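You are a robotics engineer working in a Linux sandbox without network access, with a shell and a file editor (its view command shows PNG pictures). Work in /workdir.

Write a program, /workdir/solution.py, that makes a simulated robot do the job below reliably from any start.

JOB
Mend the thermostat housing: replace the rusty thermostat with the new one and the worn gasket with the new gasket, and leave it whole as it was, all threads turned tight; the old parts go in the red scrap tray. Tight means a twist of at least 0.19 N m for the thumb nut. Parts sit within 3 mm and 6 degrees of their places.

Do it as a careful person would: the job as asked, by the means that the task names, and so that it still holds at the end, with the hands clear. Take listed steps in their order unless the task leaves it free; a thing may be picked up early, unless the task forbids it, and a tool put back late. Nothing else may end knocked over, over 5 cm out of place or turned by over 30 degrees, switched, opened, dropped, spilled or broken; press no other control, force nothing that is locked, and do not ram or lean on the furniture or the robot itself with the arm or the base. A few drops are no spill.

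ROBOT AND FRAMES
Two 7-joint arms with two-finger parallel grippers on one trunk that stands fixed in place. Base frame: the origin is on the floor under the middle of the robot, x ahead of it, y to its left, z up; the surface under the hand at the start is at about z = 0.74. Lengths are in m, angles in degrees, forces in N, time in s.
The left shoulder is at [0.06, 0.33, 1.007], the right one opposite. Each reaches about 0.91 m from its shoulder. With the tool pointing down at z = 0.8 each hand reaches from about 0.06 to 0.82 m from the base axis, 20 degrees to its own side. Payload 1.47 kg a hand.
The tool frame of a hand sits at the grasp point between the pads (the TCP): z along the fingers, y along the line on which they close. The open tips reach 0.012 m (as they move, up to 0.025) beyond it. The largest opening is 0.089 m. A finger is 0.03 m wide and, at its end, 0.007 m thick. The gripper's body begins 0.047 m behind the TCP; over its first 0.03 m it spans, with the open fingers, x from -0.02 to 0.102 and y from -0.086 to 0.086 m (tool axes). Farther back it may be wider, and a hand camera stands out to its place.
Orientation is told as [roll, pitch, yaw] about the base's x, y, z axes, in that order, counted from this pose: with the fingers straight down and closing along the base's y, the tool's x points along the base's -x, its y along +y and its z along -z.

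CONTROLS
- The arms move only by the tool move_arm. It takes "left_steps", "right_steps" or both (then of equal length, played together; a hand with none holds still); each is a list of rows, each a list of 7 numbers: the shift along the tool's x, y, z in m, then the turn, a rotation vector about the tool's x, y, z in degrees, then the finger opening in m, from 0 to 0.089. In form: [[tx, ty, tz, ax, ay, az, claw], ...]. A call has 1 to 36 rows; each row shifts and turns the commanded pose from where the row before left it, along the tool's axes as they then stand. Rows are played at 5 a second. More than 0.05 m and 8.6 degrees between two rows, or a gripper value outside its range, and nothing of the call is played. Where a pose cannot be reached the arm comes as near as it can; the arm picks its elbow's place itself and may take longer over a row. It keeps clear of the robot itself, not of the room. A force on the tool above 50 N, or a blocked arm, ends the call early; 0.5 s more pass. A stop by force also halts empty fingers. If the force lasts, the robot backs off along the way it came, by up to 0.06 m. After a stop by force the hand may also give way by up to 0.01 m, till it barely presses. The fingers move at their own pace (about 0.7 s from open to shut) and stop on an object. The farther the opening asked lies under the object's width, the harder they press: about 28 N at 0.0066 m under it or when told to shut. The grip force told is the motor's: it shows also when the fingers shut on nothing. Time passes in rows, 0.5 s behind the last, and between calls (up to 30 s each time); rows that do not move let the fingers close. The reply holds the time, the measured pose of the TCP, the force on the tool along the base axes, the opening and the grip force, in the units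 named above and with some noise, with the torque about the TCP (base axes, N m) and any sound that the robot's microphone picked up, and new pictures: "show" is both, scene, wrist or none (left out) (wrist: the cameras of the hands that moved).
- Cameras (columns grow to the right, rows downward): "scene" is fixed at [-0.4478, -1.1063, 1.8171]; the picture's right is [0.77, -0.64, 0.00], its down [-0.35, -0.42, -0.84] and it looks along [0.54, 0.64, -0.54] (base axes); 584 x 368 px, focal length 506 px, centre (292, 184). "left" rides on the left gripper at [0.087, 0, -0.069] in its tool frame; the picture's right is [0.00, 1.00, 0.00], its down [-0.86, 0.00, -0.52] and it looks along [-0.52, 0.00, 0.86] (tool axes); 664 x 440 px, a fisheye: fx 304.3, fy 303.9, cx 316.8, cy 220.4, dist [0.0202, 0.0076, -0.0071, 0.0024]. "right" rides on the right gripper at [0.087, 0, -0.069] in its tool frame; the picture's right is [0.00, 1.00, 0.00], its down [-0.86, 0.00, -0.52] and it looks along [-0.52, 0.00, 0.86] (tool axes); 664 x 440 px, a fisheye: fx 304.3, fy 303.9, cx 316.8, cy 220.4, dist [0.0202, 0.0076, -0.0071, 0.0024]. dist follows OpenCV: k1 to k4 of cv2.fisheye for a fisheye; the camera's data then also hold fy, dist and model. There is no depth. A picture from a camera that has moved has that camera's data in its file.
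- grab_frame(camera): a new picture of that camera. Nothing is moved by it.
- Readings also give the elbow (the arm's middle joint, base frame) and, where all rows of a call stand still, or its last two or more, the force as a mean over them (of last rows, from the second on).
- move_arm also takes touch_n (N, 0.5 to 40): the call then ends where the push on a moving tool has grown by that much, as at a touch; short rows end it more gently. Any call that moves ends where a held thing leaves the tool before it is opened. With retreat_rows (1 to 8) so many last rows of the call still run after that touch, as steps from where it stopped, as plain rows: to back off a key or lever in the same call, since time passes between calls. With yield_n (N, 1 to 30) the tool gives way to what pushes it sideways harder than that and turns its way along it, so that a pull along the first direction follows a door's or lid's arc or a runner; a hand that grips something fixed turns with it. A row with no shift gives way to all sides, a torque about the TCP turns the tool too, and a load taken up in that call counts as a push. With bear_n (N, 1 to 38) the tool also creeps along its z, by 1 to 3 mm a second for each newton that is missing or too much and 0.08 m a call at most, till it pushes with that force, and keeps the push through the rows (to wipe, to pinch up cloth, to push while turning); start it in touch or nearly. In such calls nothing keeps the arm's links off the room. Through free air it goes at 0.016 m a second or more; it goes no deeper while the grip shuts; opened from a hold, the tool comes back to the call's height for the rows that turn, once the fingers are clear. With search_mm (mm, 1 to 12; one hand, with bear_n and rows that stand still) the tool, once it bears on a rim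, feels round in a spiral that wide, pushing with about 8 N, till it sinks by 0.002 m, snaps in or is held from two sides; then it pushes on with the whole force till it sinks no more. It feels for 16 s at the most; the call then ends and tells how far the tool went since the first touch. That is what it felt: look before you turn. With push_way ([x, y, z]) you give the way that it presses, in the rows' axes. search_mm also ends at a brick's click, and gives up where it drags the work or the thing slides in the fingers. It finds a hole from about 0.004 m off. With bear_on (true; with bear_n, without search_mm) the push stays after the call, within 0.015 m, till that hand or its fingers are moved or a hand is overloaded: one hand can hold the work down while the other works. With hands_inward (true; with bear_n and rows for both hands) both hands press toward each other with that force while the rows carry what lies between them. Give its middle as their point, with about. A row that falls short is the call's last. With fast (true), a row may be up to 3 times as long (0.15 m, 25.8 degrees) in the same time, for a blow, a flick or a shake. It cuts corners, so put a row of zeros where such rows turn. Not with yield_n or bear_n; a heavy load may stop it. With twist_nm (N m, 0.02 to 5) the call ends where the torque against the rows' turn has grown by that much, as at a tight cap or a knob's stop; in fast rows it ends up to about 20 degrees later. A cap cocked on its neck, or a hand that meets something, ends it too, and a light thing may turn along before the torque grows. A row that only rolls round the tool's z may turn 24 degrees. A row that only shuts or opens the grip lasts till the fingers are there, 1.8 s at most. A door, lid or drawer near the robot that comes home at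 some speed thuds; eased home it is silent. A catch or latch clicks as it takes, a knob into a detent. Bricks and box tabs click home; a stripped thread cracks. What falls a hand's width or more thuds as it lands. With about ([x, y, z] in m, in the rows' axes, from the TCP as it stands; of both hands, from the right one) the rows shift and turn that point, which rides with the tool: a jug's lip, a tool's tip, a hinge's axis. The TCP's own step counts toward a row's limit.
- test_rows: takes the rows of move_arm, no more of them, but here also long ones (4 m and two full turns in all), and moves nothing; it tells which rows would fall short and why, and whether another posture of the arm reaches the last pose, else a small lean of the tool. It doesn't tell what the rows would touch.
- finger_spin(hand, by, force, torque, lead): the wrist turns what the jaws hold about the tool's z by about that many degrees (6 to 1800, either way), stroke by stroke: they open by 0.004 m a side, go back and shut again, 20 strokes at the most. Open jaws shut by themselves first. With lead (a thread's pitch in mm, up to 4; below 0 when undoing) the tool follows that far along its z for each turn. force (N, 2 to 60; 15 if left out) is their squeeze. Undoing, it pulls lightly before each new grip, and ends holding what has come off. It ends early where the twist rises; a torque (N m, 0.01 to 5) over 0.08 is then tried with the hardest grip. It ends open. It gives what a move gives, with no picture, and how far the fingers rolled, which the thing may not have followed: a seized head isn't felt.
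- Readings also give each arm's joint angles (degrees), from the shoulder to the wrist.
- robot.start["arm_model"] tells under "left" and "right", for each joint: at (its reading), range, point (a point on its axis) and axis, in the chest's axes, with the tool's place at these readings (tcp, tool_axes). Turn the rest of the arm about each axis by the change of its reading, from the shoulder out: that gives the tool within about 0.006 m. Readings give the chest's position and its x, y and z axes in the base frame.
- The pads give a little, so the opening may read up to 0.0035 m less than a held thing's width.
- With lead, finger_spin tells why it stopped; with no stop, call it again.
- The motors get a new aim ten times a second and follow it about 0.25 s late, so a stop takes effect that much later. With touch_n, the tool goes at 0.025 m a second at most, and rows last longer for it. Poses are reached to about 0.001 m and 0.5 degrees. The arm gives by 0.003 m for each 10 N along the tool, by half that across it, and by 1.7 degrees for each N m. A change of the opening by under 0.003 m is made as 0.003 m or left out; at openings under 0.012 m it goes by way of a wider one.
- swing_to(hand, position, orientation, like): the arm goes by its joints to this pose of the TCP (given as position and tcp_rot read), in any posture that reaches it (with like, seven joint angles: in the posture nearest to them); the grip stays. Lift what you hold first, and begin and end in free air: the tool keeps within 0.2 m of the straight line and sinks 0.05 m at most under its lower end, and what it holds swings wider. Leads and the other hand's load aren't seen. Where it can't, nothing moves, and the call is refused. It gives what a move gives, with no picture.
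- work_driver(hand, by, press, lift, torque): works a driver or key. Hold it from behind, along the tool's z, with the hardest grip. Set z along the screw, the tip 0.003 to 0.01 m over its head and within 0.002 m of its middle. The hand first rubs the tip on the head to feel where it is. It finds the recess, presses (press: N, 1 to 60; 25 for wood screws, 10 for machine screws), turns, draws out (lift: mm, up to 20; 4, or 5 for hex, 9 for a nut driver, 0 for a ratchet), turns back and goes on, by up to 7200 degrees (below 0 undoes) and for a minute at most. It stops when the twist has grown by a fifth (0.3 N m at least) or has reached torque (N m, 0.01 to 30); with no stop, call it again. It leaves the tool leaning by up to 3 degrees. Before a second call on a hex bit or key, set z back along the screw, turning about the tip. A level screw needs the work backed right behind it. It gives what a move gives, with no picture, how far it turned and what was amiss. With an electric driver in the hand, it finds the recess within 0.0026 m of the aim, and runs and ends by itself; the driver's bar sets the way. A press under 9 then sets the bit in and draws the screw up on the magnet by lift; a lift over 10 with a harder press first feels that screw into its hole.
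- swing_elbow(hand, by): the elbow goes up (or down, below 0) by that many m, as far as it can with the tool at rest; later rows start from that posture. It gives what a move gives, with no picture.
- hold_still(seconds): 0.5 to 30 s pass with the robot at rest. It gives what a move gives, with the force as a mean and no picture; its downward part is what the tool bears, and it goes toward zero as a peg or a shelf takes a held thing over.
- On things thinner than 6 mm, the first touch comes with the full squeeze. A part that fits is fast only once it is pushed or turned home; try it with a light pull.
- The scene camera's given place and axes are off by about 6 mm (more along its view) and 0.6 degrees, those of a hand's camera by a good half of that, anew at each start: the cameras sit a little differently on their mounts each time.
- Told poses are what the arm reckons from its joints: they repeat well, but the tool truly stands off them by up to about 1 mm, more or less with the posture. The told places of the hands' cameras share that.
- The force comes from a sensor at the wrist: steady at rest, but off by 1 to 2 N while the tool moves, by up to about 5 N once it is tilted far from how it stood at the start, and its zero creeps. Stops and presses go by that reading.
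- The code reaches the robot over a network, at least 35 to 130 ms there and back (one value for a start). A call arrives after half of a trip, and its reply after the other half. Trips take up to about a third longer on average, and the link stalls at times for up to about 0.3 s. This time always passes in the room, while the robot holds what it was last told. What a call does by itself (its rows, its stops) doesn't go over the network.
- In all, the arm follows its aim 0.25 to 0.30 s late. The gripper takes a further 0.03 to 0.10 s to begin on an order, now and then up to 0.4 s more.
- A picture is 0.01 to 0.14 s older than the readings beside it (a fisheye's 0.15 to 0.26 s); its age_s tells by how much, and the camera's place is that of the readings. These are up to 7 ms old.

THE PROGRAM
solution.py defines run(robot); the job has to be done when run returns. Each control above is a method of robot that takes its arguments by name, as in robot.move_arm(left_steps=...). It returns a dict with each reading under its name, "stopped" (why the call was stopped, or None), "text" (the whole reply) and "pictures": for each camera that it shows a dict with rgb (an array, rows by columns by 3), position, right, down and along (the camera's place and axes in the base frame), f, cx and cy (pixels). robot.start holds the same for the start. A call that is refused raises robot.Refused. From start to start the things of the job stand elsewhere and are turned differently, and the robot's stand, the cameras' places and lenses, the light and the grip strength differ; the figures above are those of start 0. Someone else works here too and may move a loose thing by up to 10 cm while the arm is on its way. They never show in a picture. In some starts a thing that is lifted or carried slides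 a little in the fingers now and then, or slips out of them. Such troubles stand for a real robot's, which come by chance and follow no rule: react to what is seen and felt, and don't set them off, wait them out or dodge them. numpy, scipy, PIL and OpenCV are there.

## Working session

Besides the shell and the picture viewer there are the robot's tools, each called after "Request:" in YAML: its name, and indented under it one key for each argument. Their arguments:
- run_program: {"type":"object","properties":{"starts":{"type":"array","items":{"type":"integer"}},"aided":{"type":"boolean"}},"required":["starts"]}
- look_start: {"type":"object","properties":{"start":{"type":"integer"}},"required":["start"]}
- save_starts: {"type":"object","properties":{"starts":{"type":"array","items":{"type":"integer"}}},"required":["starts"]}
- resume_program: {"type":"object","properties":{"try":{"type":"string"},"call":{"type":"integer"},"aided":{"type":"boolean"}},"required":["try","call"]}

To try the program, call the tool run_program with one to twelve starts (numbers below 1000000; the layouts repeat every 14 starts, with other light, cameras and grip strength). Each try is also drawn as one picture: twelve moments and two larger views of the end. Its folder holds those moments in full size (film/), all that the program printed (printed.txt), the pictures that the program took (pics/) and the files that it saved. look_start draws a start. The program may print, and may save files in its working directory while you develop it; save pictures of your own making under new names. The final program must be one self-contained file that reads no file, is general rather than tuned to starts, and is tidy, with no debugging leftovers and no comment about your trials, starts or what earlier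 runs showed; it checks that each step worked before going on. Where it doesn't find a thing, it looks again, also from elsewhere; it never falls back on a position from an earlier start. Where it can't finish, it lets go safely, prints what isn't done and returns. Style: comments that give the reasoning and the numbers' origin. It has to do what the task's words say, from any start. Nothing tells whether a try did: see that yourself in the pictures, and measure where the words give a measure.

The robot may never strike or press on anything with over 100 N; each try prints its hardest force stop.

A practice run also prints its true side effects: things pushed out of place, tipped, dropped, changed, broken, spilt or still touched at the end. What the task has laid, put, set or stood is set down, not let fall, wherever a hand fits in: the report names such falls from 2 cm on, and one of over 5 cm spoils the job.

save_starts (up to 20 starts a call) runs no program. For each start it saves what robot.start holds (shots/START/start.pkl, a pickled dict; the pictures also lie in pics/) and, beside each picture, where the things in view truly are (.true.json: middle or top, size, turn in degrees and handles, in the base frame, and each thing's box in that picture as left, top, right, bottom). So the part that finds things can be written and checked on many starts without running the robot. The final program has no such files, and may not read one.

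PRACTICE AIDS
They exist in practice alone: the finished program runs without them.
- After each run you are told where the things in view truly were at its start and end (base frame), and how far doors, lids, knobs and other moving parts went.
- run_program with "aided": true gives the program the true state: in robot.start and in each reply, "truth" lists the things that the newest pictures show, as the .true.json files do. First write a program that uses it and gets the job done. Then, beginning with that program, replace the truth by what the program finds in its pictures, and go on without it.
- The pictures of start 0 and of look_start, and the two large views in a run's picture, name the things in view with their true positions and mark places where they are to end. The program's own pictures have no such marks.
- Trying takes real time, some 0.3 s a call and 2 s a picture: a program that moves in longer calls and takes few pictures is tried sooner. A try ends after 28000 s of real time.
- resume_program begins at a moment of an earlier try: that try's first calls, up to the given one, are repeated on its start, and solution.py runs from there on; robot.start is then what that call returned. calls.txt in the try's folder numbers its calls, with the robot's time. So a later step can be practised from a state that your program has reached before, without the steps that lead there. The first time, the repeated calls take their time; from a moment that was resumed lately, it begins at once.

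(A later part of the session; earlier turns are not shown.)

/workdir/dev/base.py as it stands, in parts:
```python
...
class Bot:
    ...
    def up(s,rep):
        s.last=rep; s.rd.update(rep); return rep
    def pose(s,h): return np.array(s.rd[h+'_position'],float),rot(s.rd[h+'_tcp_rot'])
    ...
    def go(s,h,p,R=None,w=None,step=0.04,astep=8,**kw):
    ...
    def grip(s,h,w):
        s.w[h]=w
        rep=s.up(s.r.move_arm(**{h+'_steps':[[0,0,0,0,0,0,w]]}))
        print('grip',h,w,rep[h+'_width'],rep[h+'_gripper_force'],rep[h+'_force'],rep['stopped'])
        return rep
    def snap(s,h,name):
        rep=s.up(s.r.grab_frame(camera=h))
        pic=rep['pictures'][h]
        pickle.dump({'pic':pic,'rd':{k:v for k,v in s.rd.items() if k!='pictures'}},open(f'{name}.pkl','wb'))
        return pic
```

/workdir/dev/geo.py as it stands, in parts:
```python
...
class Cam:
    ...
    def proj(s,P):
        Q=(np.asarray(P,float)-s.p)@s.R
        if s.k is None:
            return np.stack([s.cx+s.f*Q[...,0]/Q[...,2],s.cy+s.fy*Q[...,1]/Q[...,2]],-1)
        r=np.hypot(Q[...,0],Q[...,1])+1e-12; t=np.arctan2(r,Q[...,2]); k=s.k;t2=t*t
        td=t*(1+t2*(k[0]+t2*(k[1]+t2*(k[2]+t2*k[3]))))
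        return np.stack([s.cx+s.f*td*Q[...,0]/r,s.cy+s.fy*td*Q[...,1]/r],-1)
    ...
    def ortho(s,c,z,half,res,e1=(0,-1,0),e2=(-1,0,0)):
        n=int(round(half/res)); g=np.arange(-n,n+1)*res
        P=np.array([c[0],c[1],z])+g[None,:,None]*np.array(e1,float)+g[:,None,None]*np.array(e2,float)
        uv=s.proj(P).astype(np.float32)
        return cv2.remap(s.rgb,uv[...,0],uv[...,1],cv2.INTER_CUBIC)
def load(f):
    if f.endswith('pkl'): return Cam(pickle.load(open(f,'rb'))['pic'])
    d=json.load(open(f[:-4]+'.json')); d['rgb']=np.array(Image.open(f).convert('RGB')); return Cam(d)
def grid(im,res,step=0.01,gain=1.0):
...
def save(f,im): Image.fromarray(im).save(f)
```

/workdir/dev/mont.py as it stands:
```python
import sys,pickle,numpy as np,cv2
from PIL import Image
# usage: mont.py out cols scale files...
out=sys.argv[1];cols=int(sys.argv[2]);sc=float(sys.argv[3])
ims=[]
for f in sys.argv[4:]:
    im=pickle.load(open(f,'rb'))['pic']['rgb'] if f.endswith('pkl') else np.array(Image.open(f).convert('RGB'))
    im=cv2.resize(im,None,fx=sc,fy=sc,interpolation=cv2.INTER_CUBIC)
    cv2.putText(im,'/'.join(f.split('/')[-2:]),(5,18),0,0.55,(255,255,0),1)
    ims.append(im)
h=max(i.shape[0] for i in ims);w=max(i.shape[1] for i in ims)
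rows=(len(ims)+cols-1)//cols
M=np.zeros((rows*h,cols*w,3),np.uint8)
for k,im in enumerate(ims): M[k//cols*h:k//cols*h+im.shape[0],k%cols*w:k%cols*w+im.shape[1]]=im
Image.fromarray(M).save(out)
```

View /tmp/a.png

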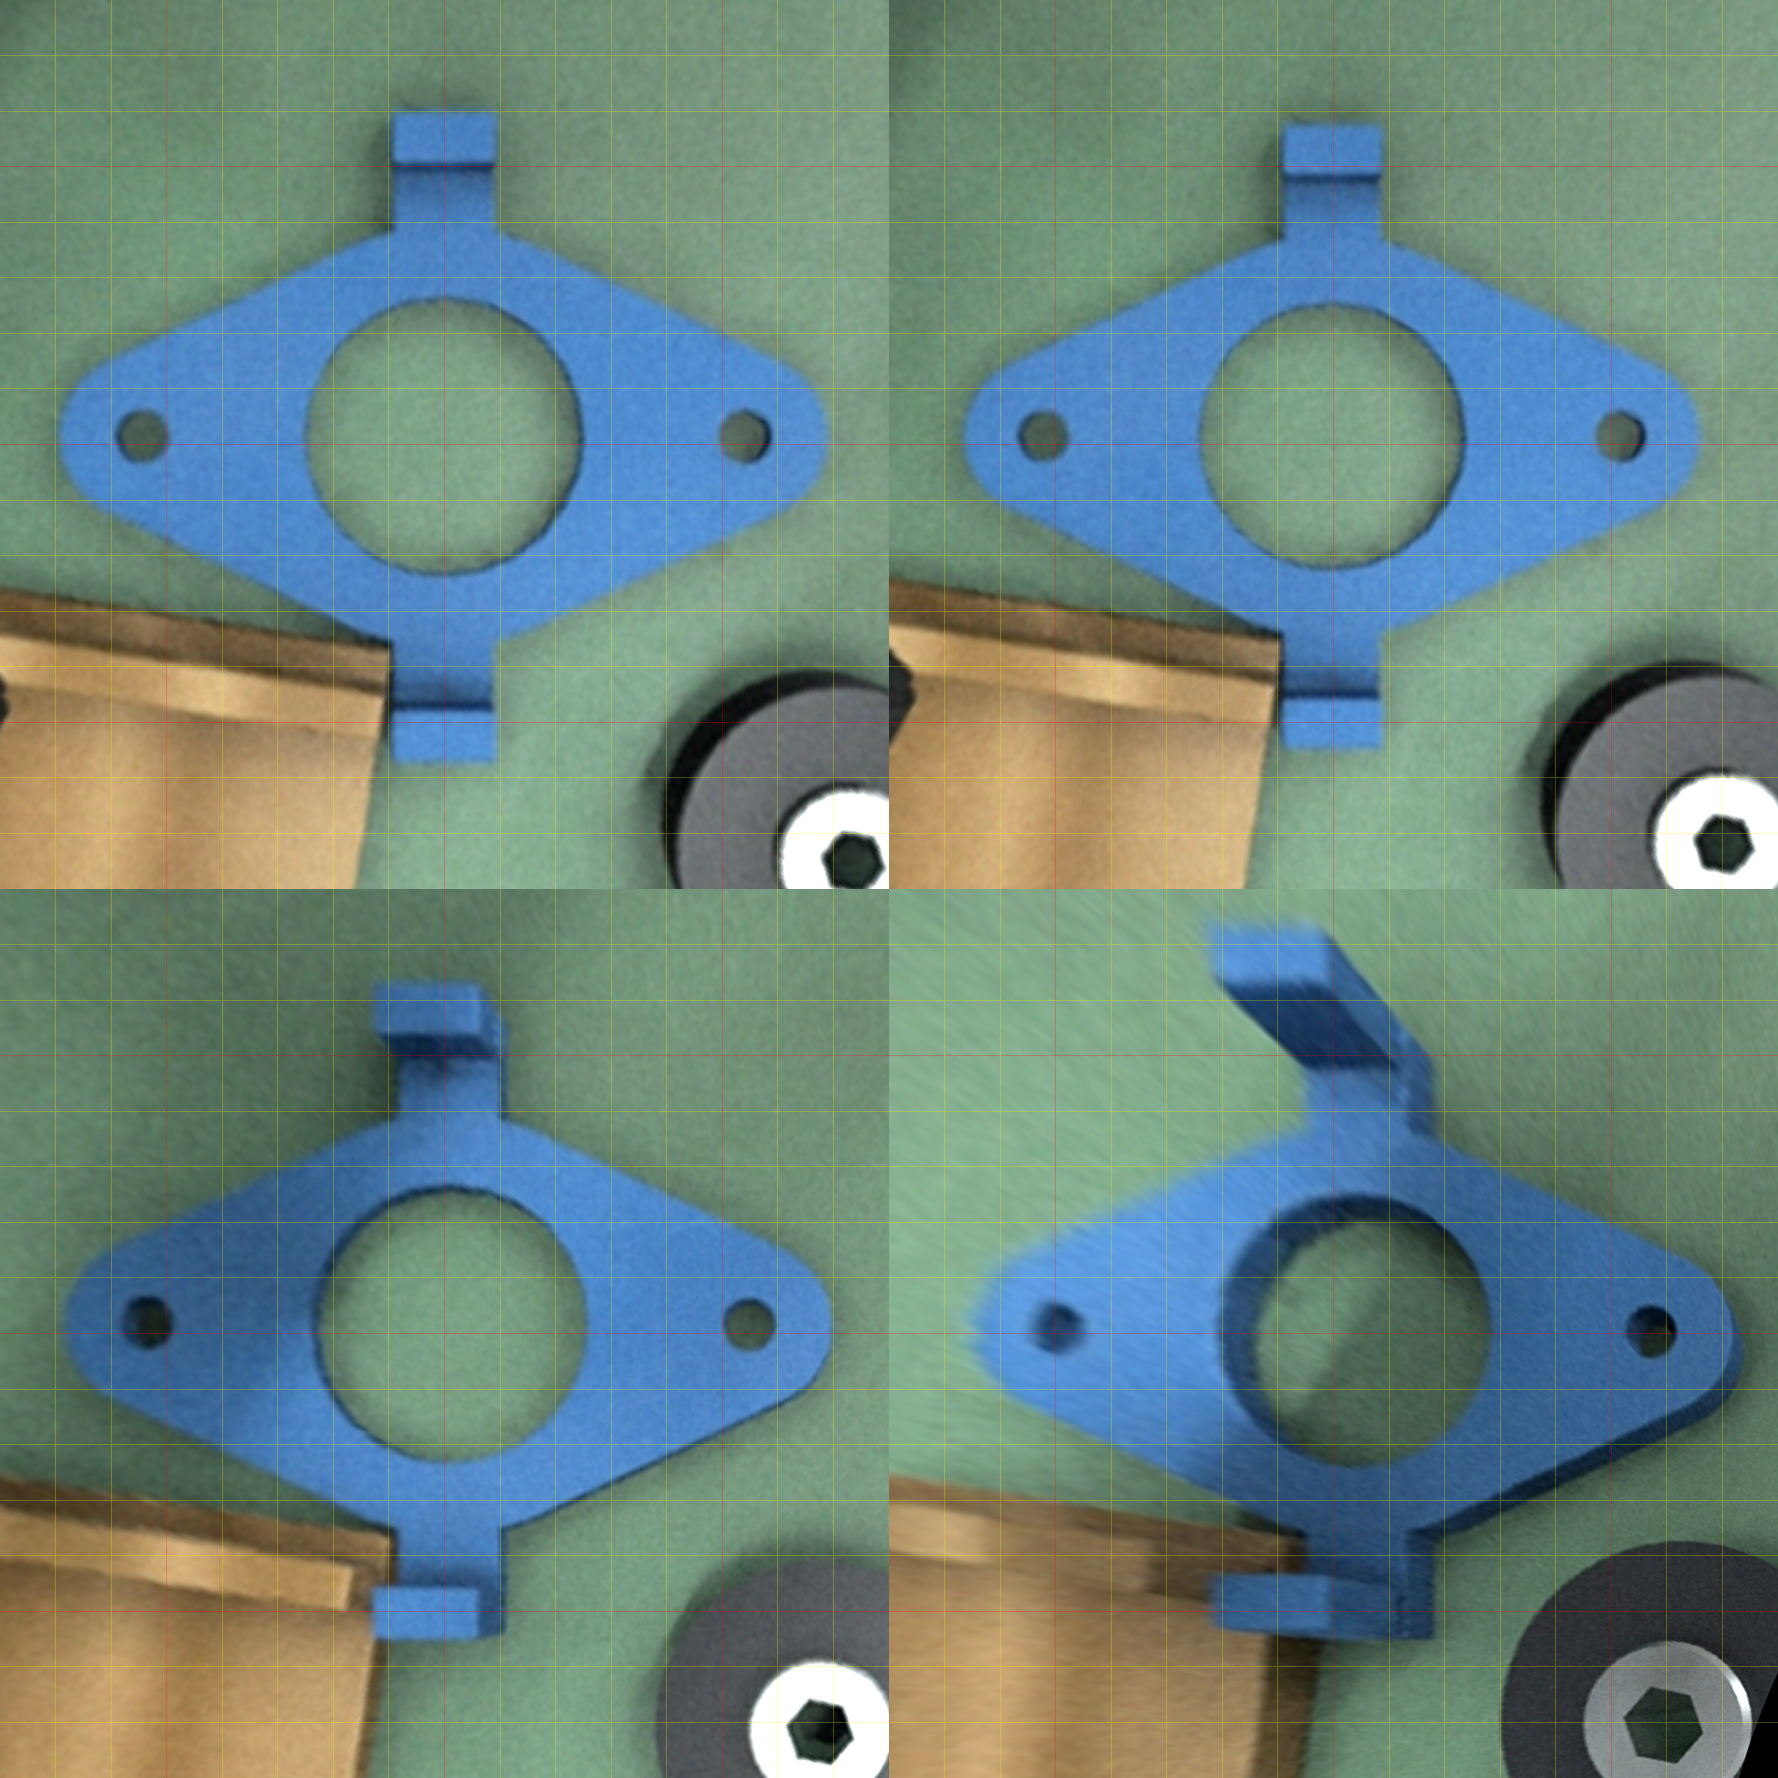

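```bash
cd /workdir; cat dev/base.py > solution.py; cat >> solution.py <<'EOF'
def tr(b,names=('thumb nut',)):
    for t in b.last.get('truth',[]):
        if t['name'] in names: print('   T',t)
def run(robot):
    b=Bot(robot)
    H=np.array([0.645,0.12,0.81])
    b.go('right',[0.35,-0.4,1.05])
    h='left'
    b.go(h,[0.60,0.12,1.0],[0,0,0]); b.snap(h,'a0')
    b.go(h,[0.645,0.12,0.95],[0,0,0]); b.snap(h,'a1')
    b.go(h,[0.69,0.12,0.95],[0,0,0]); b.snap(h,'a2')
    b.go(h,[0.645,0.12,0.95],[0,0,90]); b.snap(h,'a3')
    b.go(h,[0.645,0.12,0.95],[0,0,179]); b.snap(h,'a4')
    b.go(h,[0.645,0.12,0.95],[0,0,270]); b.snap(h,'a5')
    b.go(h,[0.645,0.25,0.95],[0,0,270]);
    b.go(h,[0.645,0.23,0.86],[0,-40,270]); b.snap(h,'a6')
    b.go(h,[0.645,0.25,0.95],[0,0,270]);
    b.go(h,[0.645,0.174,0.92],[0,0,270],w=0.04); b.snap(h,'n0')
    b.go(h,[0.645,0.174,0.864],[0,0,270],touch_n=4); b.snap(h,'n1')
    print(b.last['text'])
    rep=b.up(robot.finger_spin(hand=h,by=-90,force=20,torque=0.5,lead=-1.25)); print(rep['text']); b.snap(h,'n2'); tr(b)
    rep=b.up(robot.finger_spin(hand=h,by=-360,force=20,torque=0.5,lead=-1.25)); print(rep['text']); b.snap(h,'n3'); tr(b)
    rep=b.up(robot.finger_spin(hand=h,by=-1800,force=20,torque=0.5,lead=-1.25)); print(rep['text']); b.snap(h,'n4'); tr(b)
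EOF
```

```text
(no output)
```

Request:
run_program:
  starts: [0]
  aided: true

```text
start 0: the program ran to its end; ended at 146 s after 27 calls; force stops 0; side effects: none; picture: runs/003_start0/film.png
truly, at the start (base frame, m): new thermostat middle [0.439, -0.057, 0.763], turned 178.0 degrees; new gasket middle [0.487, -0.345, 0.746], turned -150.0 degrees; water outlet middle [0.65, 0.12, 0.855], turned -90.0 degrees; thumb nut middle [0.645, 0.174, 0.834], turned -90.0 degrees; thumb nut middle [0.645, 0.066, 0.834], turned -90.0 degrees; worn gasket middle [0.645, 0.12, 0.81], turned -90.0 degrees; red scrap tray top [0.567, 0.419, 0.744], turned -60.0 degrees; red scrap tray middle [0.567, 0.419, 0.752], turned -60.0 degrees; ribbed board middle [0.499, -0.25, 0.748], turned -69.0 degrees; drilled block middle [0.625, -0.09, 0.756], turned -90.0 degrees
truly, at the end (base frame, m): new thermostat middle [0.439, -0.057, 0.763], turned 178.0 degrees; new gasket middle [0.487, -0.345, 0.746], turned -150.0 degrees; water outlet middle [0.65, 0.12, 0.855], turned -90.0 degrees; thumb nut middle [0.645, 0.174, 0.839], turned -131.0 degrees; thumb nut middle [0.645, 0.066, 0.834], turned -90.0 degrees; worn gasket middle [0.645, 0.12, 0.81], turned -90.0 degrees; red scrap tray top [0.567, 0.419, 0.744], turned -60.0 degrees; thermostat leaflet middle [0.91, 0.178, 0.873], turned -103.0 degrees; red scrap tray middle [0.567, 0.419, 0.752], turned -60.0 degrees; drilled block middle [0.625, -0.09, 0.756], turned -90.0 degrees; belt pulley middle [0.393, -0.318, 0.749], turned -71.0 degrees; ribbed board middle [0.499, -0.25, 0.748], turned -69.0 degrees
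0.0], [0.0, 0.0, 1.0]]
fingers rolled: -90.0
strokes: 2
   T {'name': 'thumb nut', 'centre': [0.645, 0.174, 0.834], 'size': [0.026, 0.026, 0.032], 'yaw': 0.0, 'tilt': 0, 'foot_top_z': [0.818, 0.85]}
   T {'name': 'thumb nut', 'centre': [0.645, 0.066, 0.834], 'size': [0.026, 0.026, 0.032], 'yaw': -90.0, 'tilt': 0, 'foot_top_z': [0.818, 0.85]}
t: 71.8
left_position: [0.645, 0.174, 0.867]
left_tcp_rot: [-0.3, 0.2, -59.7]
left_force: [-0.3, -0.1, 0.1]
left_mean force: [-0.35, -0.02, 0.12]
left_torque: [0.01, -0.05, 0.01]
left_width: 0.0385
left_gripper_force: 0.0
left_joint angles: [52.2, 43.3, -50.7, 88.2, 35.6, 66.1, 114.4]
left_elbow: [0.2301, 0.1771, 1.1981]
right_position: [0.3503, -0.4005, 1.0506]
right_tcp_rot: [0.0, 0.0, 0.0]
right_force: [-0.1, 0.3, 0.3]
right_mean force: [0.03, 0.12, 0.29]
right_torque: [-0.05, -0.01, 0.0]
right_width: 0.0889
right_gripper_force: 0.0
right_joint angles: [37.0, -46.3, -34.3, 133.4, -24.1, 87.6, -167.2]
right_elbow: [-0.067, -0.4631, 1.2413]
chest position: [-0.0001, -0.0001, 1.0069]
chest axes: [[1.0, 0.0, 0.0], [0.0, 1.0, 0.0], [0.0, 0.0, 1.0]]
fingers rolled: -360.0
strokes: 3
   T {'name': 'thumb nut', 'centre': [0.645, 0.174, 0.835], 'size': [0.026, 0.026, 0.032], 'yaw': 0.0, 'tilt': 0, 'foot_top_z': [0.819, 0.851]}
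   T {'name': 'thumb nut', 'centre': [0.645, 0.066, 0.834], 'size': [0.026, 0.026, 0.032], 'yaw': -90.0, 'tilt': 0, 'foot_top_z': [0.818, 0.85]}
t: 145.6
left_position: [0.6455, 0.1744, 0.8704]
left_tcp_rot: [-0.5, -0.5, -9.6]
left_force: [-0.4, 0.0, 0.0]
left_mean force: [-0.33, 0.0, 0.09]
left_torque: [0.0, -0.06, 0.0]
left_width: 0.0385
left_gripper_force: 0.0
left_joint angles: [41.7, 35.8, -34.6, 90.1, 22.9, 60.7, 171.3]
left_elbow: [0.234, 0.2151, 1.219]
right_position: [0.3503, -0.4005, 1.0507]
right_tcp_rot: [0.0, 0.0, 0.0]
right_force: [0.0, 0.0, 0.0]
right_mean force: [-0.11, 0.04, 0.15]
right_torque: [0.0, 0.0, 0.0]
right_width: 0.0889
right_gripper_force: 0.1
right_joint angles: [37.0, -46.3, -34.3, 133.4, -24.1, 87.6, -167.2]
right_elbow: [-0.067, -0.4631, 1.2413]
chest position: [-0.0001, -0.0001, 1.0069]
chest axes: [[1.0, 0.0, 0.0], [0.0, 1.0, 0.0], [0.0, 0.0, 1.0]]
fingers rolled: -950.0
strokes: 6
   T {'name': 'thumb nut', 'centre': [0.645, 0.174, 0.839], 'size': [0.026, 0.026, 0.032], 'yaw': -131.0, 'tilt': 0, 'foot_top_z': [0.823, 0.855]}
   T {'name': 'thumb nut', 'centre': [0.645, 0.066, 0.834], 'size': [0.026, 0.026, 0.032], 'yaw': -90.0, 'tilt': 0, 'foot_top_z': [0.818, 0.85]}
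```

```bash
cd /workdir/runs/003_start0; grep -v -e '^right' -e '^chest' printed.txt | head -70; cat calls.txt | tail -12; python3 ../../dev/mont.py /tmp/a.png 3 1 a1.pkl a2.pkl a3.pkl a4.pkl a5.pkl a6.pkl n0.pkl n1.pkl n2.pkl n3.pkl n4.pkl
```

```text
go right [ 0.35 -0.4   1.05] [0. 0. 0.] -> [0.3501, -0.4009, 1.0504] [0.1, 0.0, 0.0] F [-0.3, 0.5, 0.3] w 0.0889 None J [37.0, -46.4, -34.4, 133.5, -24.1, 87.6, -167.3]
go left [0.6  0.12 1.  ] [0. 0. 0.] -> [0.6009, 0.1203, 1.0] [0.3, 0.3, 0.1] F [-0.3, 0.2, 0.1] w 0.0889 None J [63.0, 32.2, -57.6, 82.7, 27.0, 80.2, -175.2]
go left [0.645 0.12  0.95 ] [0. 0. 0.] -> [0.6443, 0.1194, 0.9494] [-0.3, -0.2, 0.0] F [0.0, 0.1, -0.5] w 0.0889 None J [50.5, 38.3, -45.3, 77.0, 27.3, 75.4, -175.2]
go left [0.69 0.12 0.95] [0. 0. 0.] -> [0.6905, 0.1203, 0.951] [0.1, 0.0, 0.0] F [0.0, -0.1, 0.3] w 0.0889 None J [39.2, 48.8, -40.9, 56.7, 29.7, 83.5, -174.2]
go left [0.645 0.12  0.95 ] [ 0.  0. 90.] -> [0.6446, 0.1207, 0.9499] [-0.3, 0.1, 90.1] F [-0.1, -0.1, 0.2] w 0.0889 None J [57.0, 44.0, -58.1, 76.2, 37.0, 79.0, -90.0]
go left [0.645 0.12  0.95 ] [  0.   0. 179.] -> [0.645, 0.1187, 0.9494] [0.0, -0.2, 179.0] F [-0.2, -0.1, 0.2] w 0.0889 None J [61.1, 52.7, -71.4, 73.8, 49.0, 85.9, -5.8]
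go left [0.645 0.12  0.95 ] [  0.   0. -90.] -> [0.6452, 0.1203, 0.9511] [0.1, 0.0, -90.1] F [0.0, -0.2, -0.2] w 0.0889 None J [63.2, 60.0, -82.3, 73.5, 59.3, 91.7, 81.3]
go left [0.645 0.25  0.95 ] [  0.   0. -90.] -> [0.6449, 0.2495, 0.9497] [0.1, -0.2, -90.3] F [-0.1, -0.3, 0.3] w 0.0889 None J [58.8, 57.4, -84.8, 84.0, 57.3, 88.9, 66.3]
go left [0.645 0.23  0.86 ] [  0. -40. -90.] -> [0.6448, 0.231, 0.859] [-0.3, -39.8, -89.6] F [0.0, 0.1, 0.9] w 0.0889 None J [40.1, 52.6, -63.3, 92.6, 81.8, 92.6, 49.4]
go left [0.645 0.25  0.95 ] [  0.   0. -90.] -> [0.6451, 0.2499, 0.9511] [0.2, -0.1, -90.2] F [0.2, -0.2, -0.1] w 0.0889 None J [58.7, 55.9, -83.4, 84.1, 55.5, 87.7, 67.1]
go left [0.645 0.174 0.92 ] [  0.   0. -90.] -> [0.6445, 0.1739, 0.9197] [0.1, 0.1, -90.0] F [-0.4, 0.0, 0.5] w 0.0403 None J [63.3, 59.4, -81.0, 82.5, 58.4, 86.1, 74.4]
go left [0.645 0.174 0.864] [  0.   0. -90.] -> [0.6448, 0.1745, 0.8636] [-0.3, 0.3, -90.0] F [0.1, -0.2, 0.2] w 0.0403 None J [63.5, 63.3, -77.8, 86.0, 61.8, 81.2, 72.8]
taken
t: 38.7
left_position: [0.645, 0.1743, 0.8644]
left_tcp_rot: [-0.3, 0.2, -59.6]
left_force: [-0.1, -0.1, 0.2]
left_mean force: [-0.1, -0.05, 0.0]
left_torque: [0.02, -0.01, 0.0]
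left_width: 0.0385
left_gripper_force: 0.0
left_joint angles: [61.5, 56.9, -70.5, 86.5, 54.5, 76.1, 105.7]
left_elbow: [0.225, 0.129, 1.1518]
fingers rolled: -90.0
strokes: 2
   T {'name': 'thumb nut', 'centre': [0.645, 0.174, 0.834], 'size': [0.026, 0.026, 0.032], 'yaw': 0.0, 'tilt': 0, 'foot_top_z': [0.818, 0.85]}
   T {'name': 'thumb nut', 'centre': [0.645, 0.066, 0.834], 'size': [0.026, 0.026, 0.032], 'yaw': -90.0, 'tilt': 0, 'foot_top_z': [0.818, 0.85]}
t: 71.8
left_position: [0.645, 0.174, 0.867]
left_tcp_rot: [-0.3, 0.2, -59.7]
left_force: [-0.3, -0.1, 0.1]
left_mean force: [-0.35, -0.02, 0.12]
left_torque: [0.01, -0.05, 0.01]
left_width: 0.0385
left_gripper_force: 0.0
left_joint angles: [52.2, 43.3, -50.7, 88.2, 35.6, 66.1, 114.4]
left_elbow: [0.2301, 0.1771, 1.1981]
fingers rolled: -360.0
strokes: 3
   T {'name': 'thumb nut', 'centre': [0.645, 0.174, 0.835], 'size': [0.026, 0.026, 0.032], 'yaw': 0.0, 'tilt': 0, 'foot_top_z': [0.819, 0.851]}
   T {'name': 'thumb nut', 'centre': [0.645, 0.066, 0.834], 'size': [0.026, 0.026, 0.032], 'yaw': -90.0, 'tilt': 0, 'foot_top_z': [0.818, 0.85]}
t: 145.6
left_position: [0.6455, 0.1744, 0.8704]
left_tcp_rot: [-0.5, -0.5, -9.6]
left_force: [-0.4, 0.0, 0.0]
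left_mean force: [-0.33, 0.0, 0.09]
left_torque: [0.0, -0.06, 0.0]
left_width: 0.0385
left_gripper_force: 0.0
left_joint angles: [41.7, 35.8, -34.6, 90.1, 22.9, 60.7, 171.3]
left_elbow: [0.234, 0.2151, 1.219]
fingers rolled: -950.0
strokes: 6
   T {'name': 'thumb nut', 'centre': [0.645, 0.174, 0.839], 'size': [0.026, 0.026, 0.032], 'yaw': -131.0, 'tilt': 0, 'foot_top_z': [0.823, 0.855]}
   T {'name': 'thumb nut', 'centre': [0.645, 0.066, 0.834], 'size': [0.026, 0.026, 0.032], 'yaw': -90.0, 'tilt': 0, 'foot_top_z': [0.818, 0.85]}
16 19.1 s grab_frame
17 20.9 s move_arm
18 22.1 s move_arm
19 22.1 s grab_frame
20 24.9 s move_arm
21 25.0 s grab_frame
22 38.7 s finger_spin
23 38.8 s grab_frame
24 71.8 s finger_spin
25 71.9 s grab_frame
26 145.6 s finger_spin
27 145.6 s grab_frame
```

View /tmp/a.png

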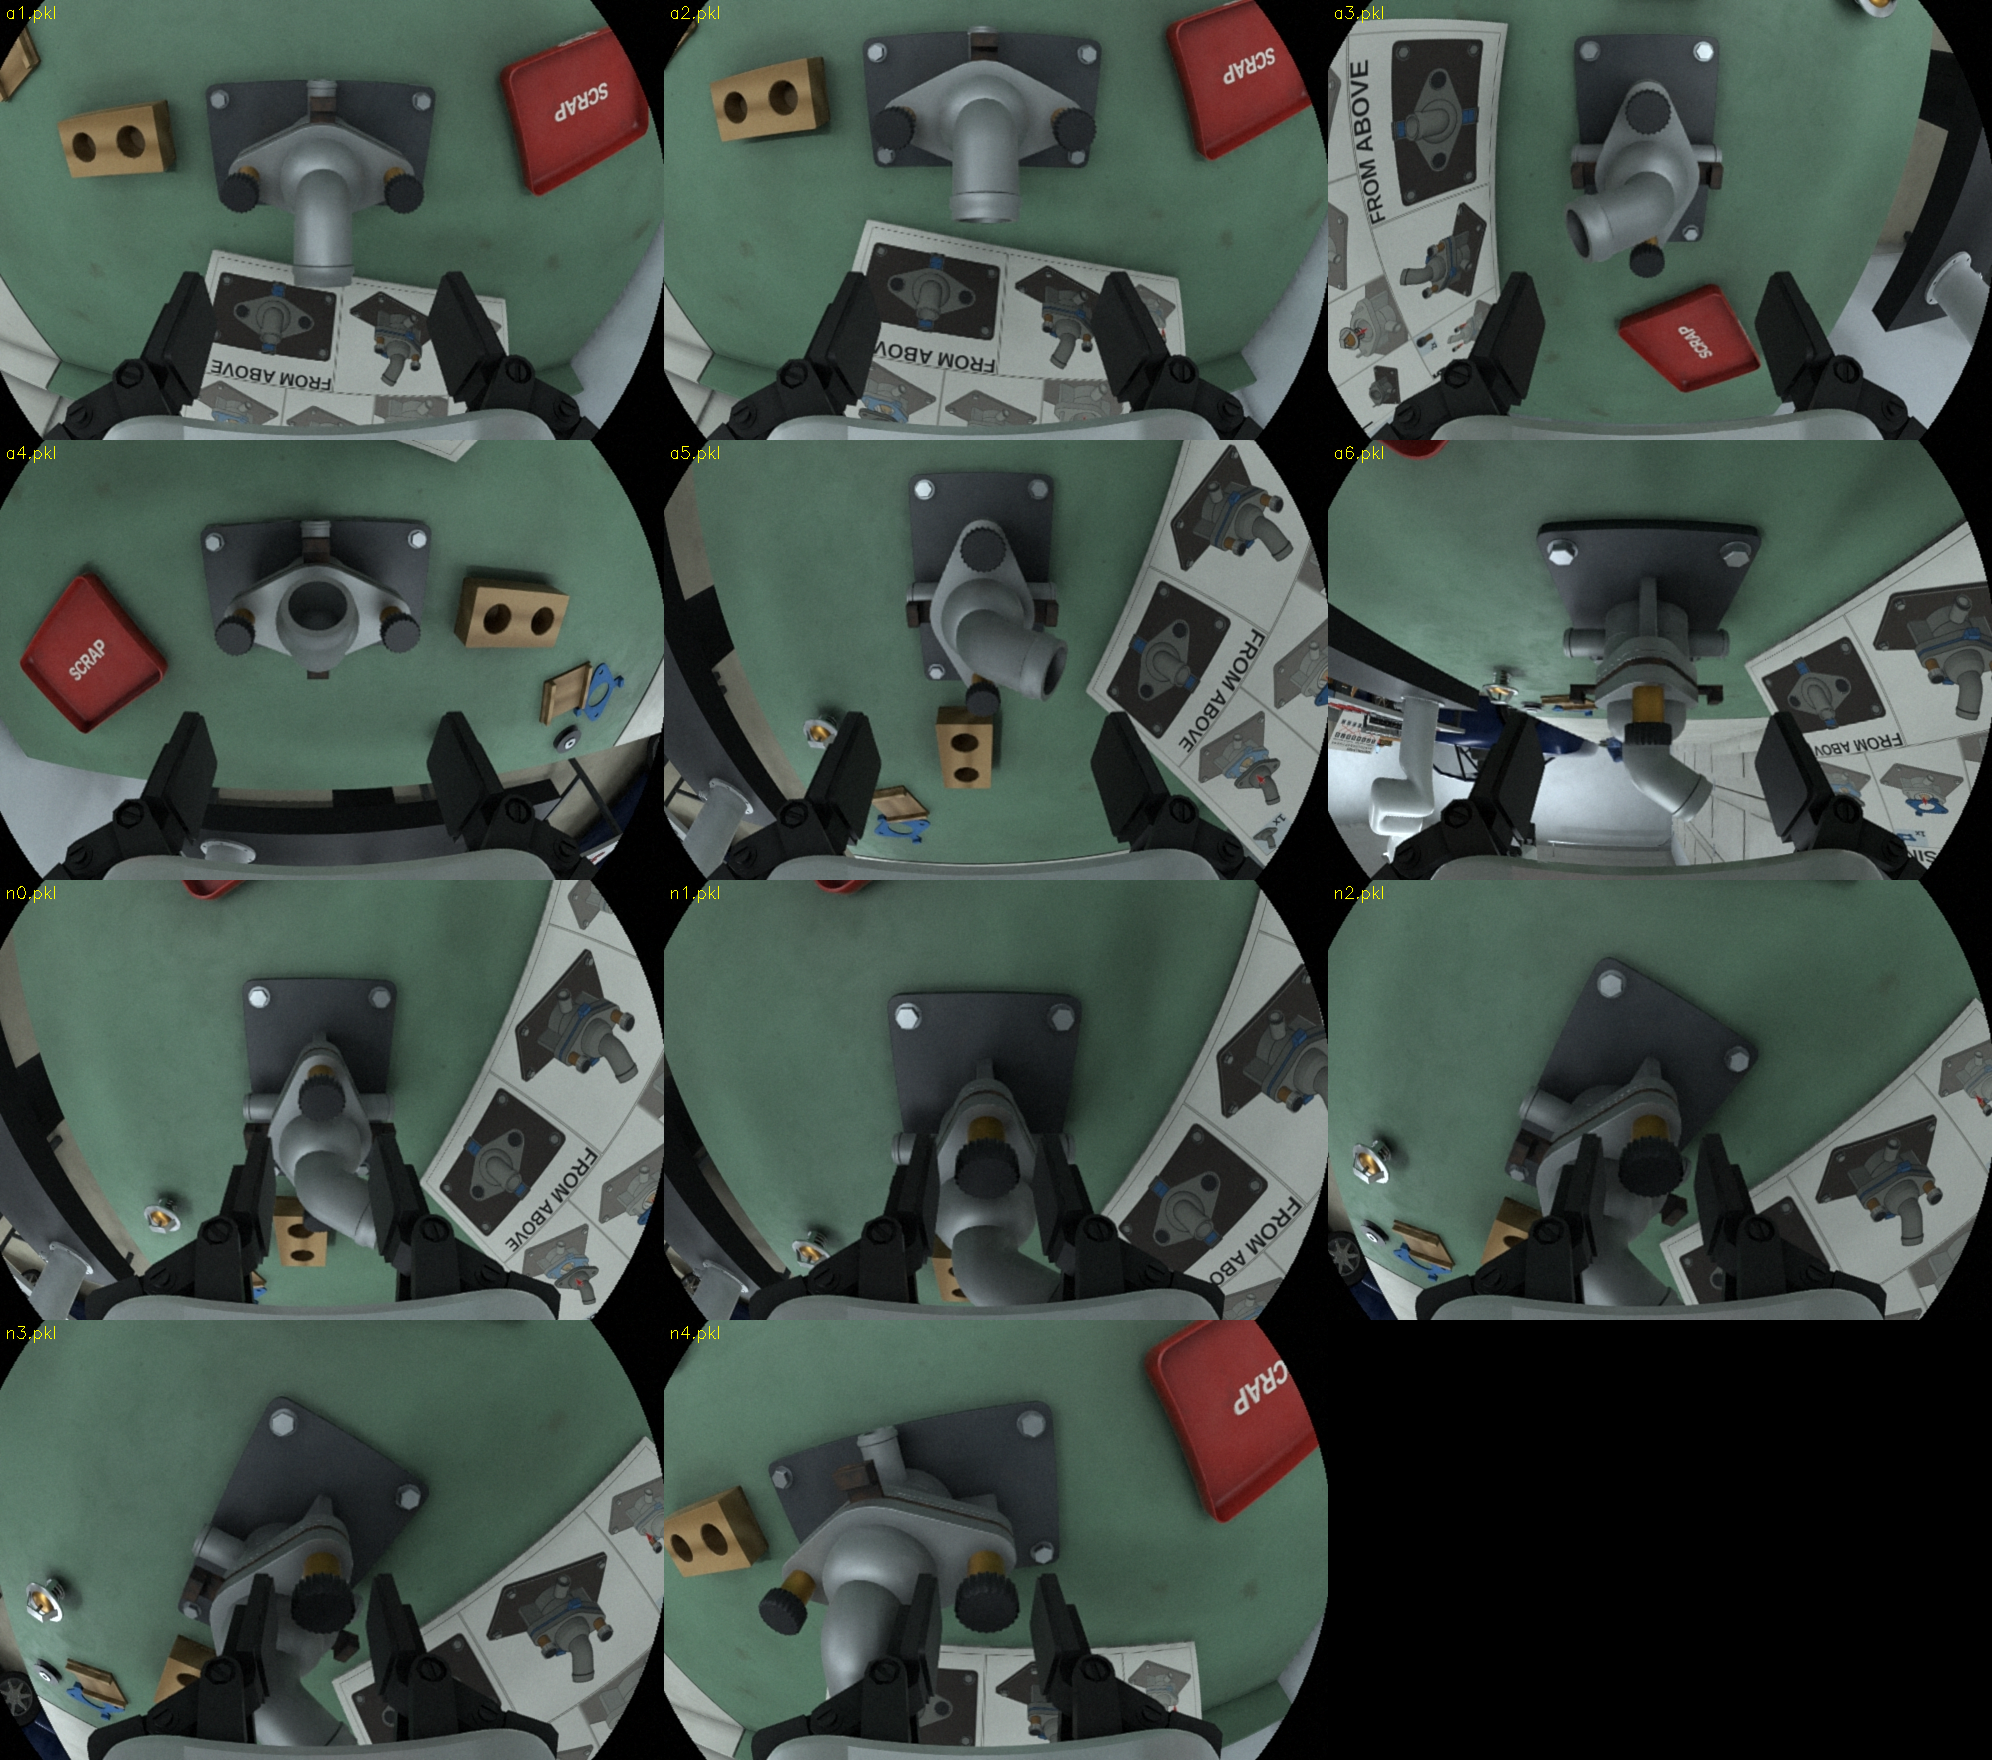

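```bash
cd /workdir; cat >> dev/base.py <<'EOF'
def tr(b,names=('thumb nut',)):
    for t in b.last.get('truth',[]):
        if t['name'] in names: print('   T',t['name'],t.get('centre'),t['yaw'],t.get('tilt'),t.get('foot_top_z'))
def short(rep,h):
    o='right' if h=='left' else 'left'
    print({k:v for k,v in rep.items() if not k.startswith((o,'chest','text','truth','pictures')) and 'elbow' not in k})
EOF
cat dev/base.py > solution.py; cat >> solution.py <<'EOF'
def run(robot):
    b=Bot(robot) if 'left_width' in robot.start else None
    h='left'
    for i in range(4):
        rep=b.up(robot.finger_spin(hand=h,by=-1800,force=20,torque=0.5,lead=-1.25)); short(rep,h); print(rep['text'].split('chest axes')[1]); tr(b)
        if rep['left_width']<0.03: break
    b.snap(h,'n5')
    b.w[h]=0.015
    p,R=b.pose(h)
    b.go(h,p+[0,0,0.03]); b.snap(h,'n6'); tr(b)
    b.go(h,p+[-0.0,0.04,0.03]); b.snap(h,'n7'); tr(b)
EOF
cd dev; python3 -c "
from geo import *
d='../runs/003_start0/'
res=0.00025
c=load(d+'a6.pkl')
def side(c,p0,e1,half=0.09):
    n=int(round(half/res)); g=np.arange(-n,n+1)*res
    P=np.array(p0)+g[None,:,None]*np.array(e1,float)+g[:,None,None]*np.array([0,0,-1.])
    uv=c.proj(P).astype(np.float32)
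    return cv2.remap(c.rgb,uv[...,0],uv[...,1],cv2.INTER_CUBIC)
ims=[side(c,(0.645,0.12,0.83),(1,0,0)),side(c,(0.645,0.174,0.83),(1,0,0)),side(load('../runs/002_start0/h3.pkl'),(0.645,0.12,0.83),(0,-1,0)),load(d+'a2.pkl').ortho((0.645,0.12),0.818,0.09,res)]
ims=[grid(i,res,gain=1.5) for i in ims]
save('/tmp/a.png',np.vstack([np.hstack(ims[:2]),np.hstack(ims[2:])]))
print(c.p)
"
```

```text
[0.6453 0.3418 0.8573]
```

Request:
resume_program:
  try: "runs/003_start0"
  call: 26
  aided: true

```text
start 0: the program ran to its end; ended at 220 s after 6 calls; force stops 0; side effects: stat nut0 is still touched; picture: runs/004_start0/film.png
truly, at the start (base frame, m): new thermostat middle [0.439, -0.057, 0.763], turned 178.0 degrees; new gasket middle [0.487, -0.345, 0.746], turned -150.0 degrees; water outlet middle [0.65, 0.12, 0.855], turned -90.0 degrees; thumb nut middle [0.645, 0.174, 0.834], turned -90.0 degrees; thumb nut middle [0.645, 0.066, 0.834], turned -90.0 degrees; worn gasket middle [0.645, 0.12, 0.81], turned -90.0 degrees; red scrap tray top [0.567, 0.419, 0.744], turned -60.0 degrees; red scrap tray middle [0.567, 0.419, 0.752], turned -60.0 degrees; ribbed board middle [0.499, -0.25, 0.748], turned -69.0 degrees; drilled block middle [0.625, -0.09, 0.756], turned -90.0 degrees
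truly, at the end (base frame, m): new thermostat middle [0.439, -0.057, 0.763], turned 178.0 degrees; new gasket middle [0.487, -0.345, 0.746], turned -150.0 degrees; water outlet middle [0.65, 0.12, 0.855], turned -90.0 degrees; thumb nut middle [0.645, 0.214, 0.877], turned 48.0 degrees; thumb nut middle [0.645, 0.066, 0.834], turned -90.0 degrees; worn gasket middle [0.645, 0.12, 0.81], turned -90.0 degrees; red scrap tray top [0.567, 0.419, 0.744], turned -60.0 degrees; red scrap tray middle [0.567, 0.419, 0.752], turned -60.0 degrees; thermostat leaflet middle [0.91, 0.178, 0.873], turned -103.0 degrees; belt pulley middle [0.393, -0.318, 0.749], turned -71.0 degrees; drilled block middle [0.625, -0.09, 0.756], turned -90.0 degrees; ribbed board middle [0.499, -0.25, 0.748], turned -69.0 degrees
{'stopped': 'it has come off its thread and is still held', 't': 217.9, 'left_position': [0.6444, 0.1743, 0.8788], 'left_tcp_rot': [-0.3, -0.5, -9.0], 'left_force': [0.0, 0.0, -0.2], 'left_torque': [0.0, 0.0, 0.01], 'left_width': 0.0255, 'left_gripper_force': 28.0, 'left_joint angles': [37.2, 33.3, -28.4, 90.1, 17.8, 60.5, 175.0], 'fingers rolled': -900.0, 'strokes': 6}
: [[1.0, 0.0, 0.0], [0.0, 1.0, 0.0], [0.0, 0.0, 1.0]]
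fingers rolled: -900.0
strokes: 6
stopped: it has come off its thread and is still held
   T thumb nut [0.645, 0.174, 0.847] 48.0 1 [0.831, 0.864]
   T thumb nut [0.645, 0.066, 0.834] -90.0 0 [0.818, 0.85]
go left [0.6444 0.1743 0.9088] [-0.3 -0.5 -9. ] -> [0.6438, 0.1742, 0.9091] [-0.3, -0.5, -9.1] F [-0.1, 0.1, 0.0] w 0.0255 None J [37.5, 31.4, -29.1, 88.0, 16.7, 64.4, 175.7]
   T thumb nut [0.644, 0.174, 0.877] 48.0 1 [0.861, 0.894]
   T thumb nut [0.645, 0.066, 0.834] -90.0 0 [0.818, 0.85]
go left [0.6444 0.2143 0.9088] [-0.3 -0.5 -9.1] -> [0.6451, 0.2143, 0.9086] [-0.4, -0.5, -9.0] F [-0.3, 0.0, -0.3] w 0.0255 None J [34.9, 29.9, -30.0, 90.4, 16.6, 63.5, 171.8]
   T thumb nut [0.645, 0.214, 0.877] 48.0 1 [0.86, 0.893]
   T thumb nut [0.645, 0.066, 0.834] -90.0 0 [0.818, 0.85]
```

View /tmp/a.png

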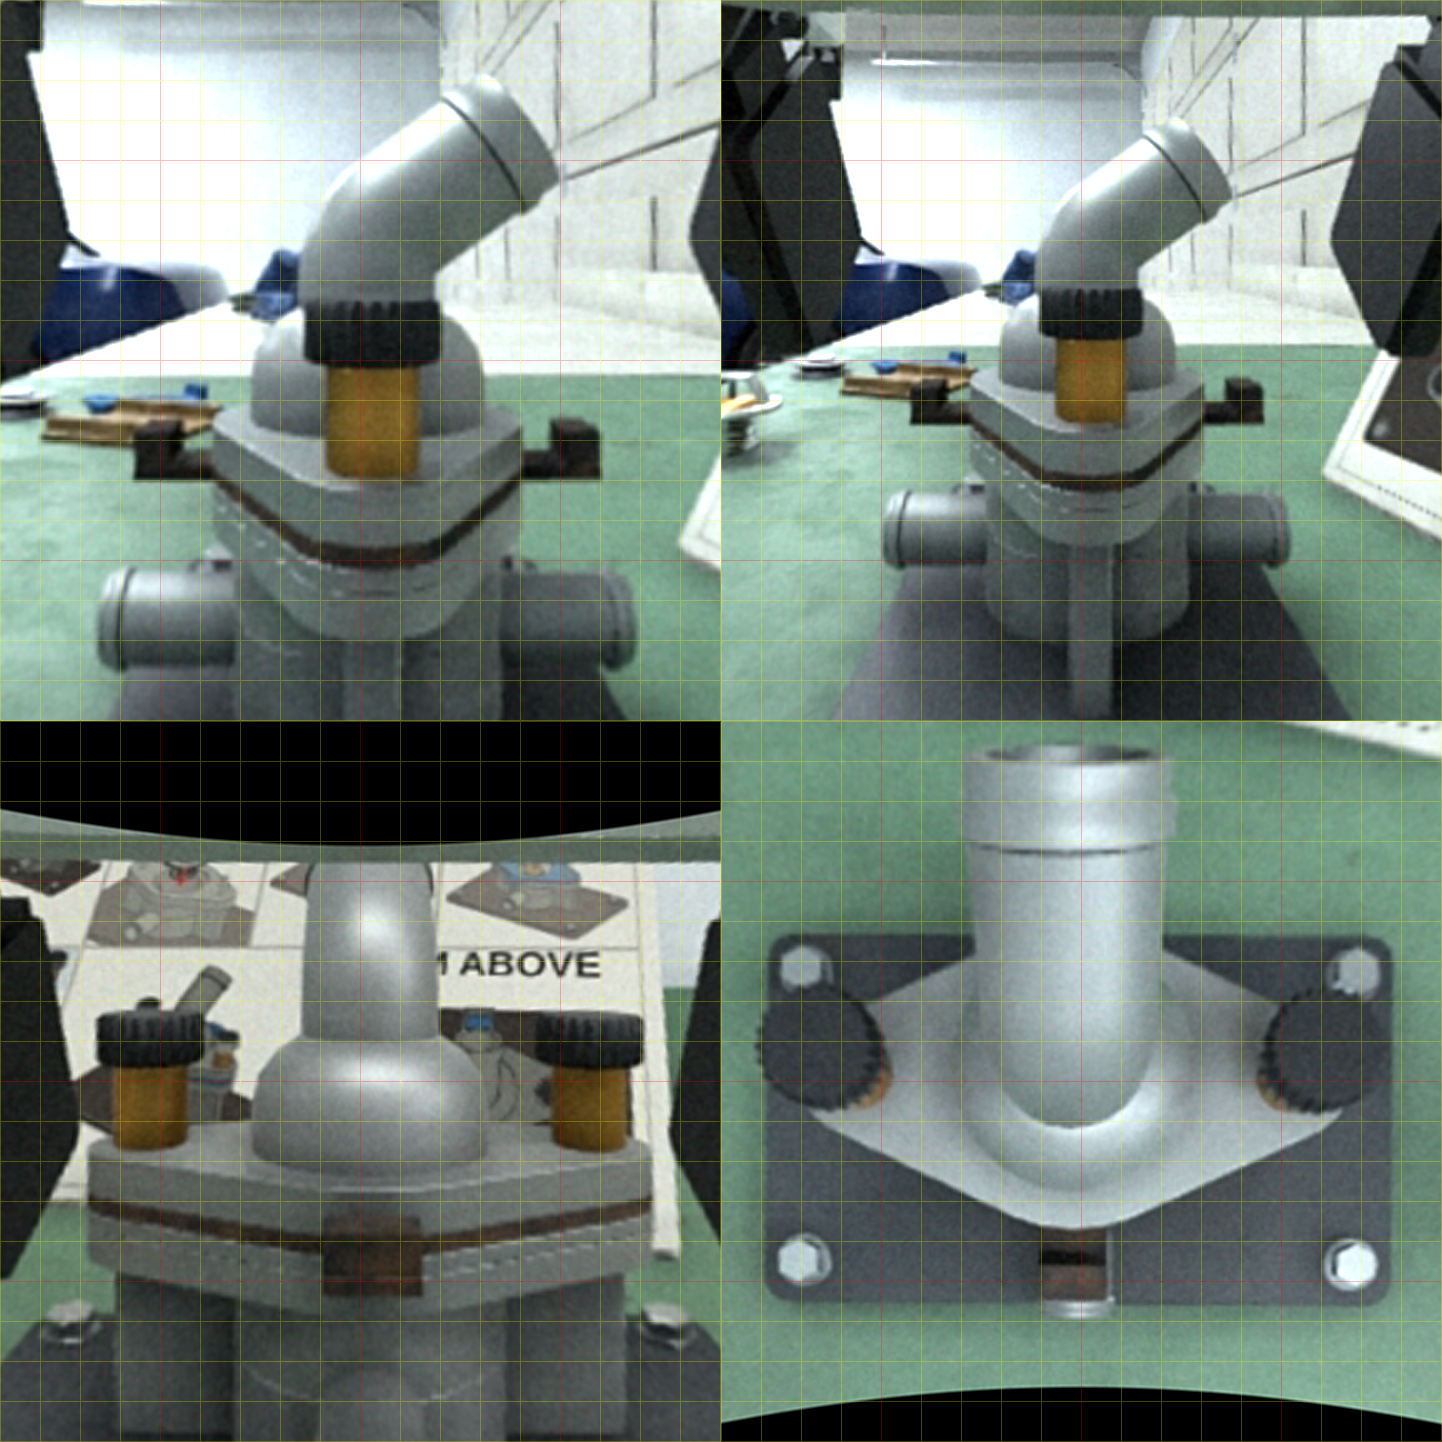

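```bash
cd /workdir; cat runs/004_start0/calls.txt | tail -8; cat dev/base.py > solution.py; cat >> solution.py <<'EOF'
ALL=('thumb nut','water outlet','worn gasket','rusty thermostat','new thermostat','new gasket')
def run(robot):
    b=Bot(robot)
    h='left'
    b.w[h]=0.015
    b.go(h,[0.48,0.20,0.92],[0,0,10]); b.snap(h,'p0')
    b.go(h,[0.48,0.20,0.797],[0,0,10]); tr(b)
    short(b.go(h,[0.48,0.20,0.78],[0,0,10],touch_n=2,step=0.001),h); b.snap(h,'p1'); tr(b)
    b.grip(h,0.04); b.snap(h,'p2'); tr(b)
    b.go(h,[0.48,0.20,0.94],[0,0,10]); b.snap(h,'p3'); tr(b)
    b.go(h,[0.645,0.066,0.94],[0,0,90]); b.snap(h,'p4'); 
    b.go(h,[0.645,0.066,0.864],[0,0,90],touch_n=4)
    for i in range(4):
        rep=b.up(robot.finger_spin(hand=h,by=-1800,force=20,torque=0.5,lead=-1.25)); short(rep,h); tr(b)
        if rep['left_width']<0.03: break
    b.w[h]=0.015
    p,R=b.pose(h)
    b.go(h,p+[0,0,0.06]); b.snap(h,'p5'); tr(b)
    b.go(h,[0.48,0.12,0.94],[0,0,90]); 
    b.go(h,[0.48,0.12,0.797],[0,0,90]); tr(b)
    short(b.go(h,[0.48,0.12,0.78],[0,0,90],touch_n=2,step=0.001),h);  tr(b)
    b.grip(h,0.04);
    b.go(h,[0.48,0.12,0.95],[0,0,90]); b.snap(h,'p6'); tr(b)
    b.go(h,[0.645,0.12,0.95],[0,0,0],w=0.06); b.snap(h,'o0')
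    b.go(h,[0.648,0.12,0.873],[0,0,0],touch_n=4); b.snap(h,'o1')
    b.grip(h,0.02); tr(b,ALL)
    b.go(h,[0.648,0.12,0.89],[0,0,0],step=0.002); b.snap(h,'o2'); tr(b,ALL)
    b.go(h,[0.648,0.12,0.95],[0,0,0],step=0.01); b.snap(h,'o3'); tr(b,ALL)
    short(b.up(robot.hold_still(seconds=1)),h)
    b.go(h,[0.42,0.29,0.95],[0,0,0],step=0.02); b.snap(h,'o4'); tr(b,ALL)
    b.go(h,[0.42,0.29,0.815],[0,0,0],step=0.02)
    short(b.go(h,[0.42,0.29,0.79],[0,0,0],touch_n=3,step=0.001),h);  tr(b,ALL)
    b.grip(h,0.06)
    b.go(h,[0.42,0.29,0.95],[0,0,0]); b.snap(h,'o5'); print(b.last['truth'])
    b.go(h,[0.645,0.12,0.93],[0,0,0],w=0.089); b.snap(h,'i0'); print(b.last['truth'])
    b.go(h,[0.645,0.12,0.87],[0,0,0]); b.snap(h,'i1')
    b.go(h,[0.69,0.12,0.87],[0,0,0]); b.snap(h,'i2')
    b.go(h,[0.645,0.12,0.87],[0,0,90]); b.snap(h,'i3')
    b.go(h,[0.645,0.12,0.87],[0,0,179]); b.snap(h,'i4')
    b.go(h,[0.645,0.12,0.87],[0,0,270]); b.snap(h,'i5')
    b.go(h,[0.645,0.19,0.86],[0,-40,270]); b.snap(h,'i6')
    b.go(h,[0.645,0.12,0.9],[0,0,180])
    b.go(h,[0.645,0.12,0.9],[0,0,90])
    b.go(h,[0.645,0.12,0.9],[0,0,0])
    b.go(h,[0.58,0.12,0.84],[0,-35,0]); b.snap(h,'i7')
    b.go(h,[0.6,0.12,0.92],[0,0,0])
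EOF
```

```text
25 71.9 s grab_frame
26 145.6 s finger_spin
27 217.9 s finger_spin
28 217.9 s grab_frame
29 218.9 s move_arm
30 218.9 s grab_frame
31 220.0 s move_arm
32 220.0 s grab_frame
```

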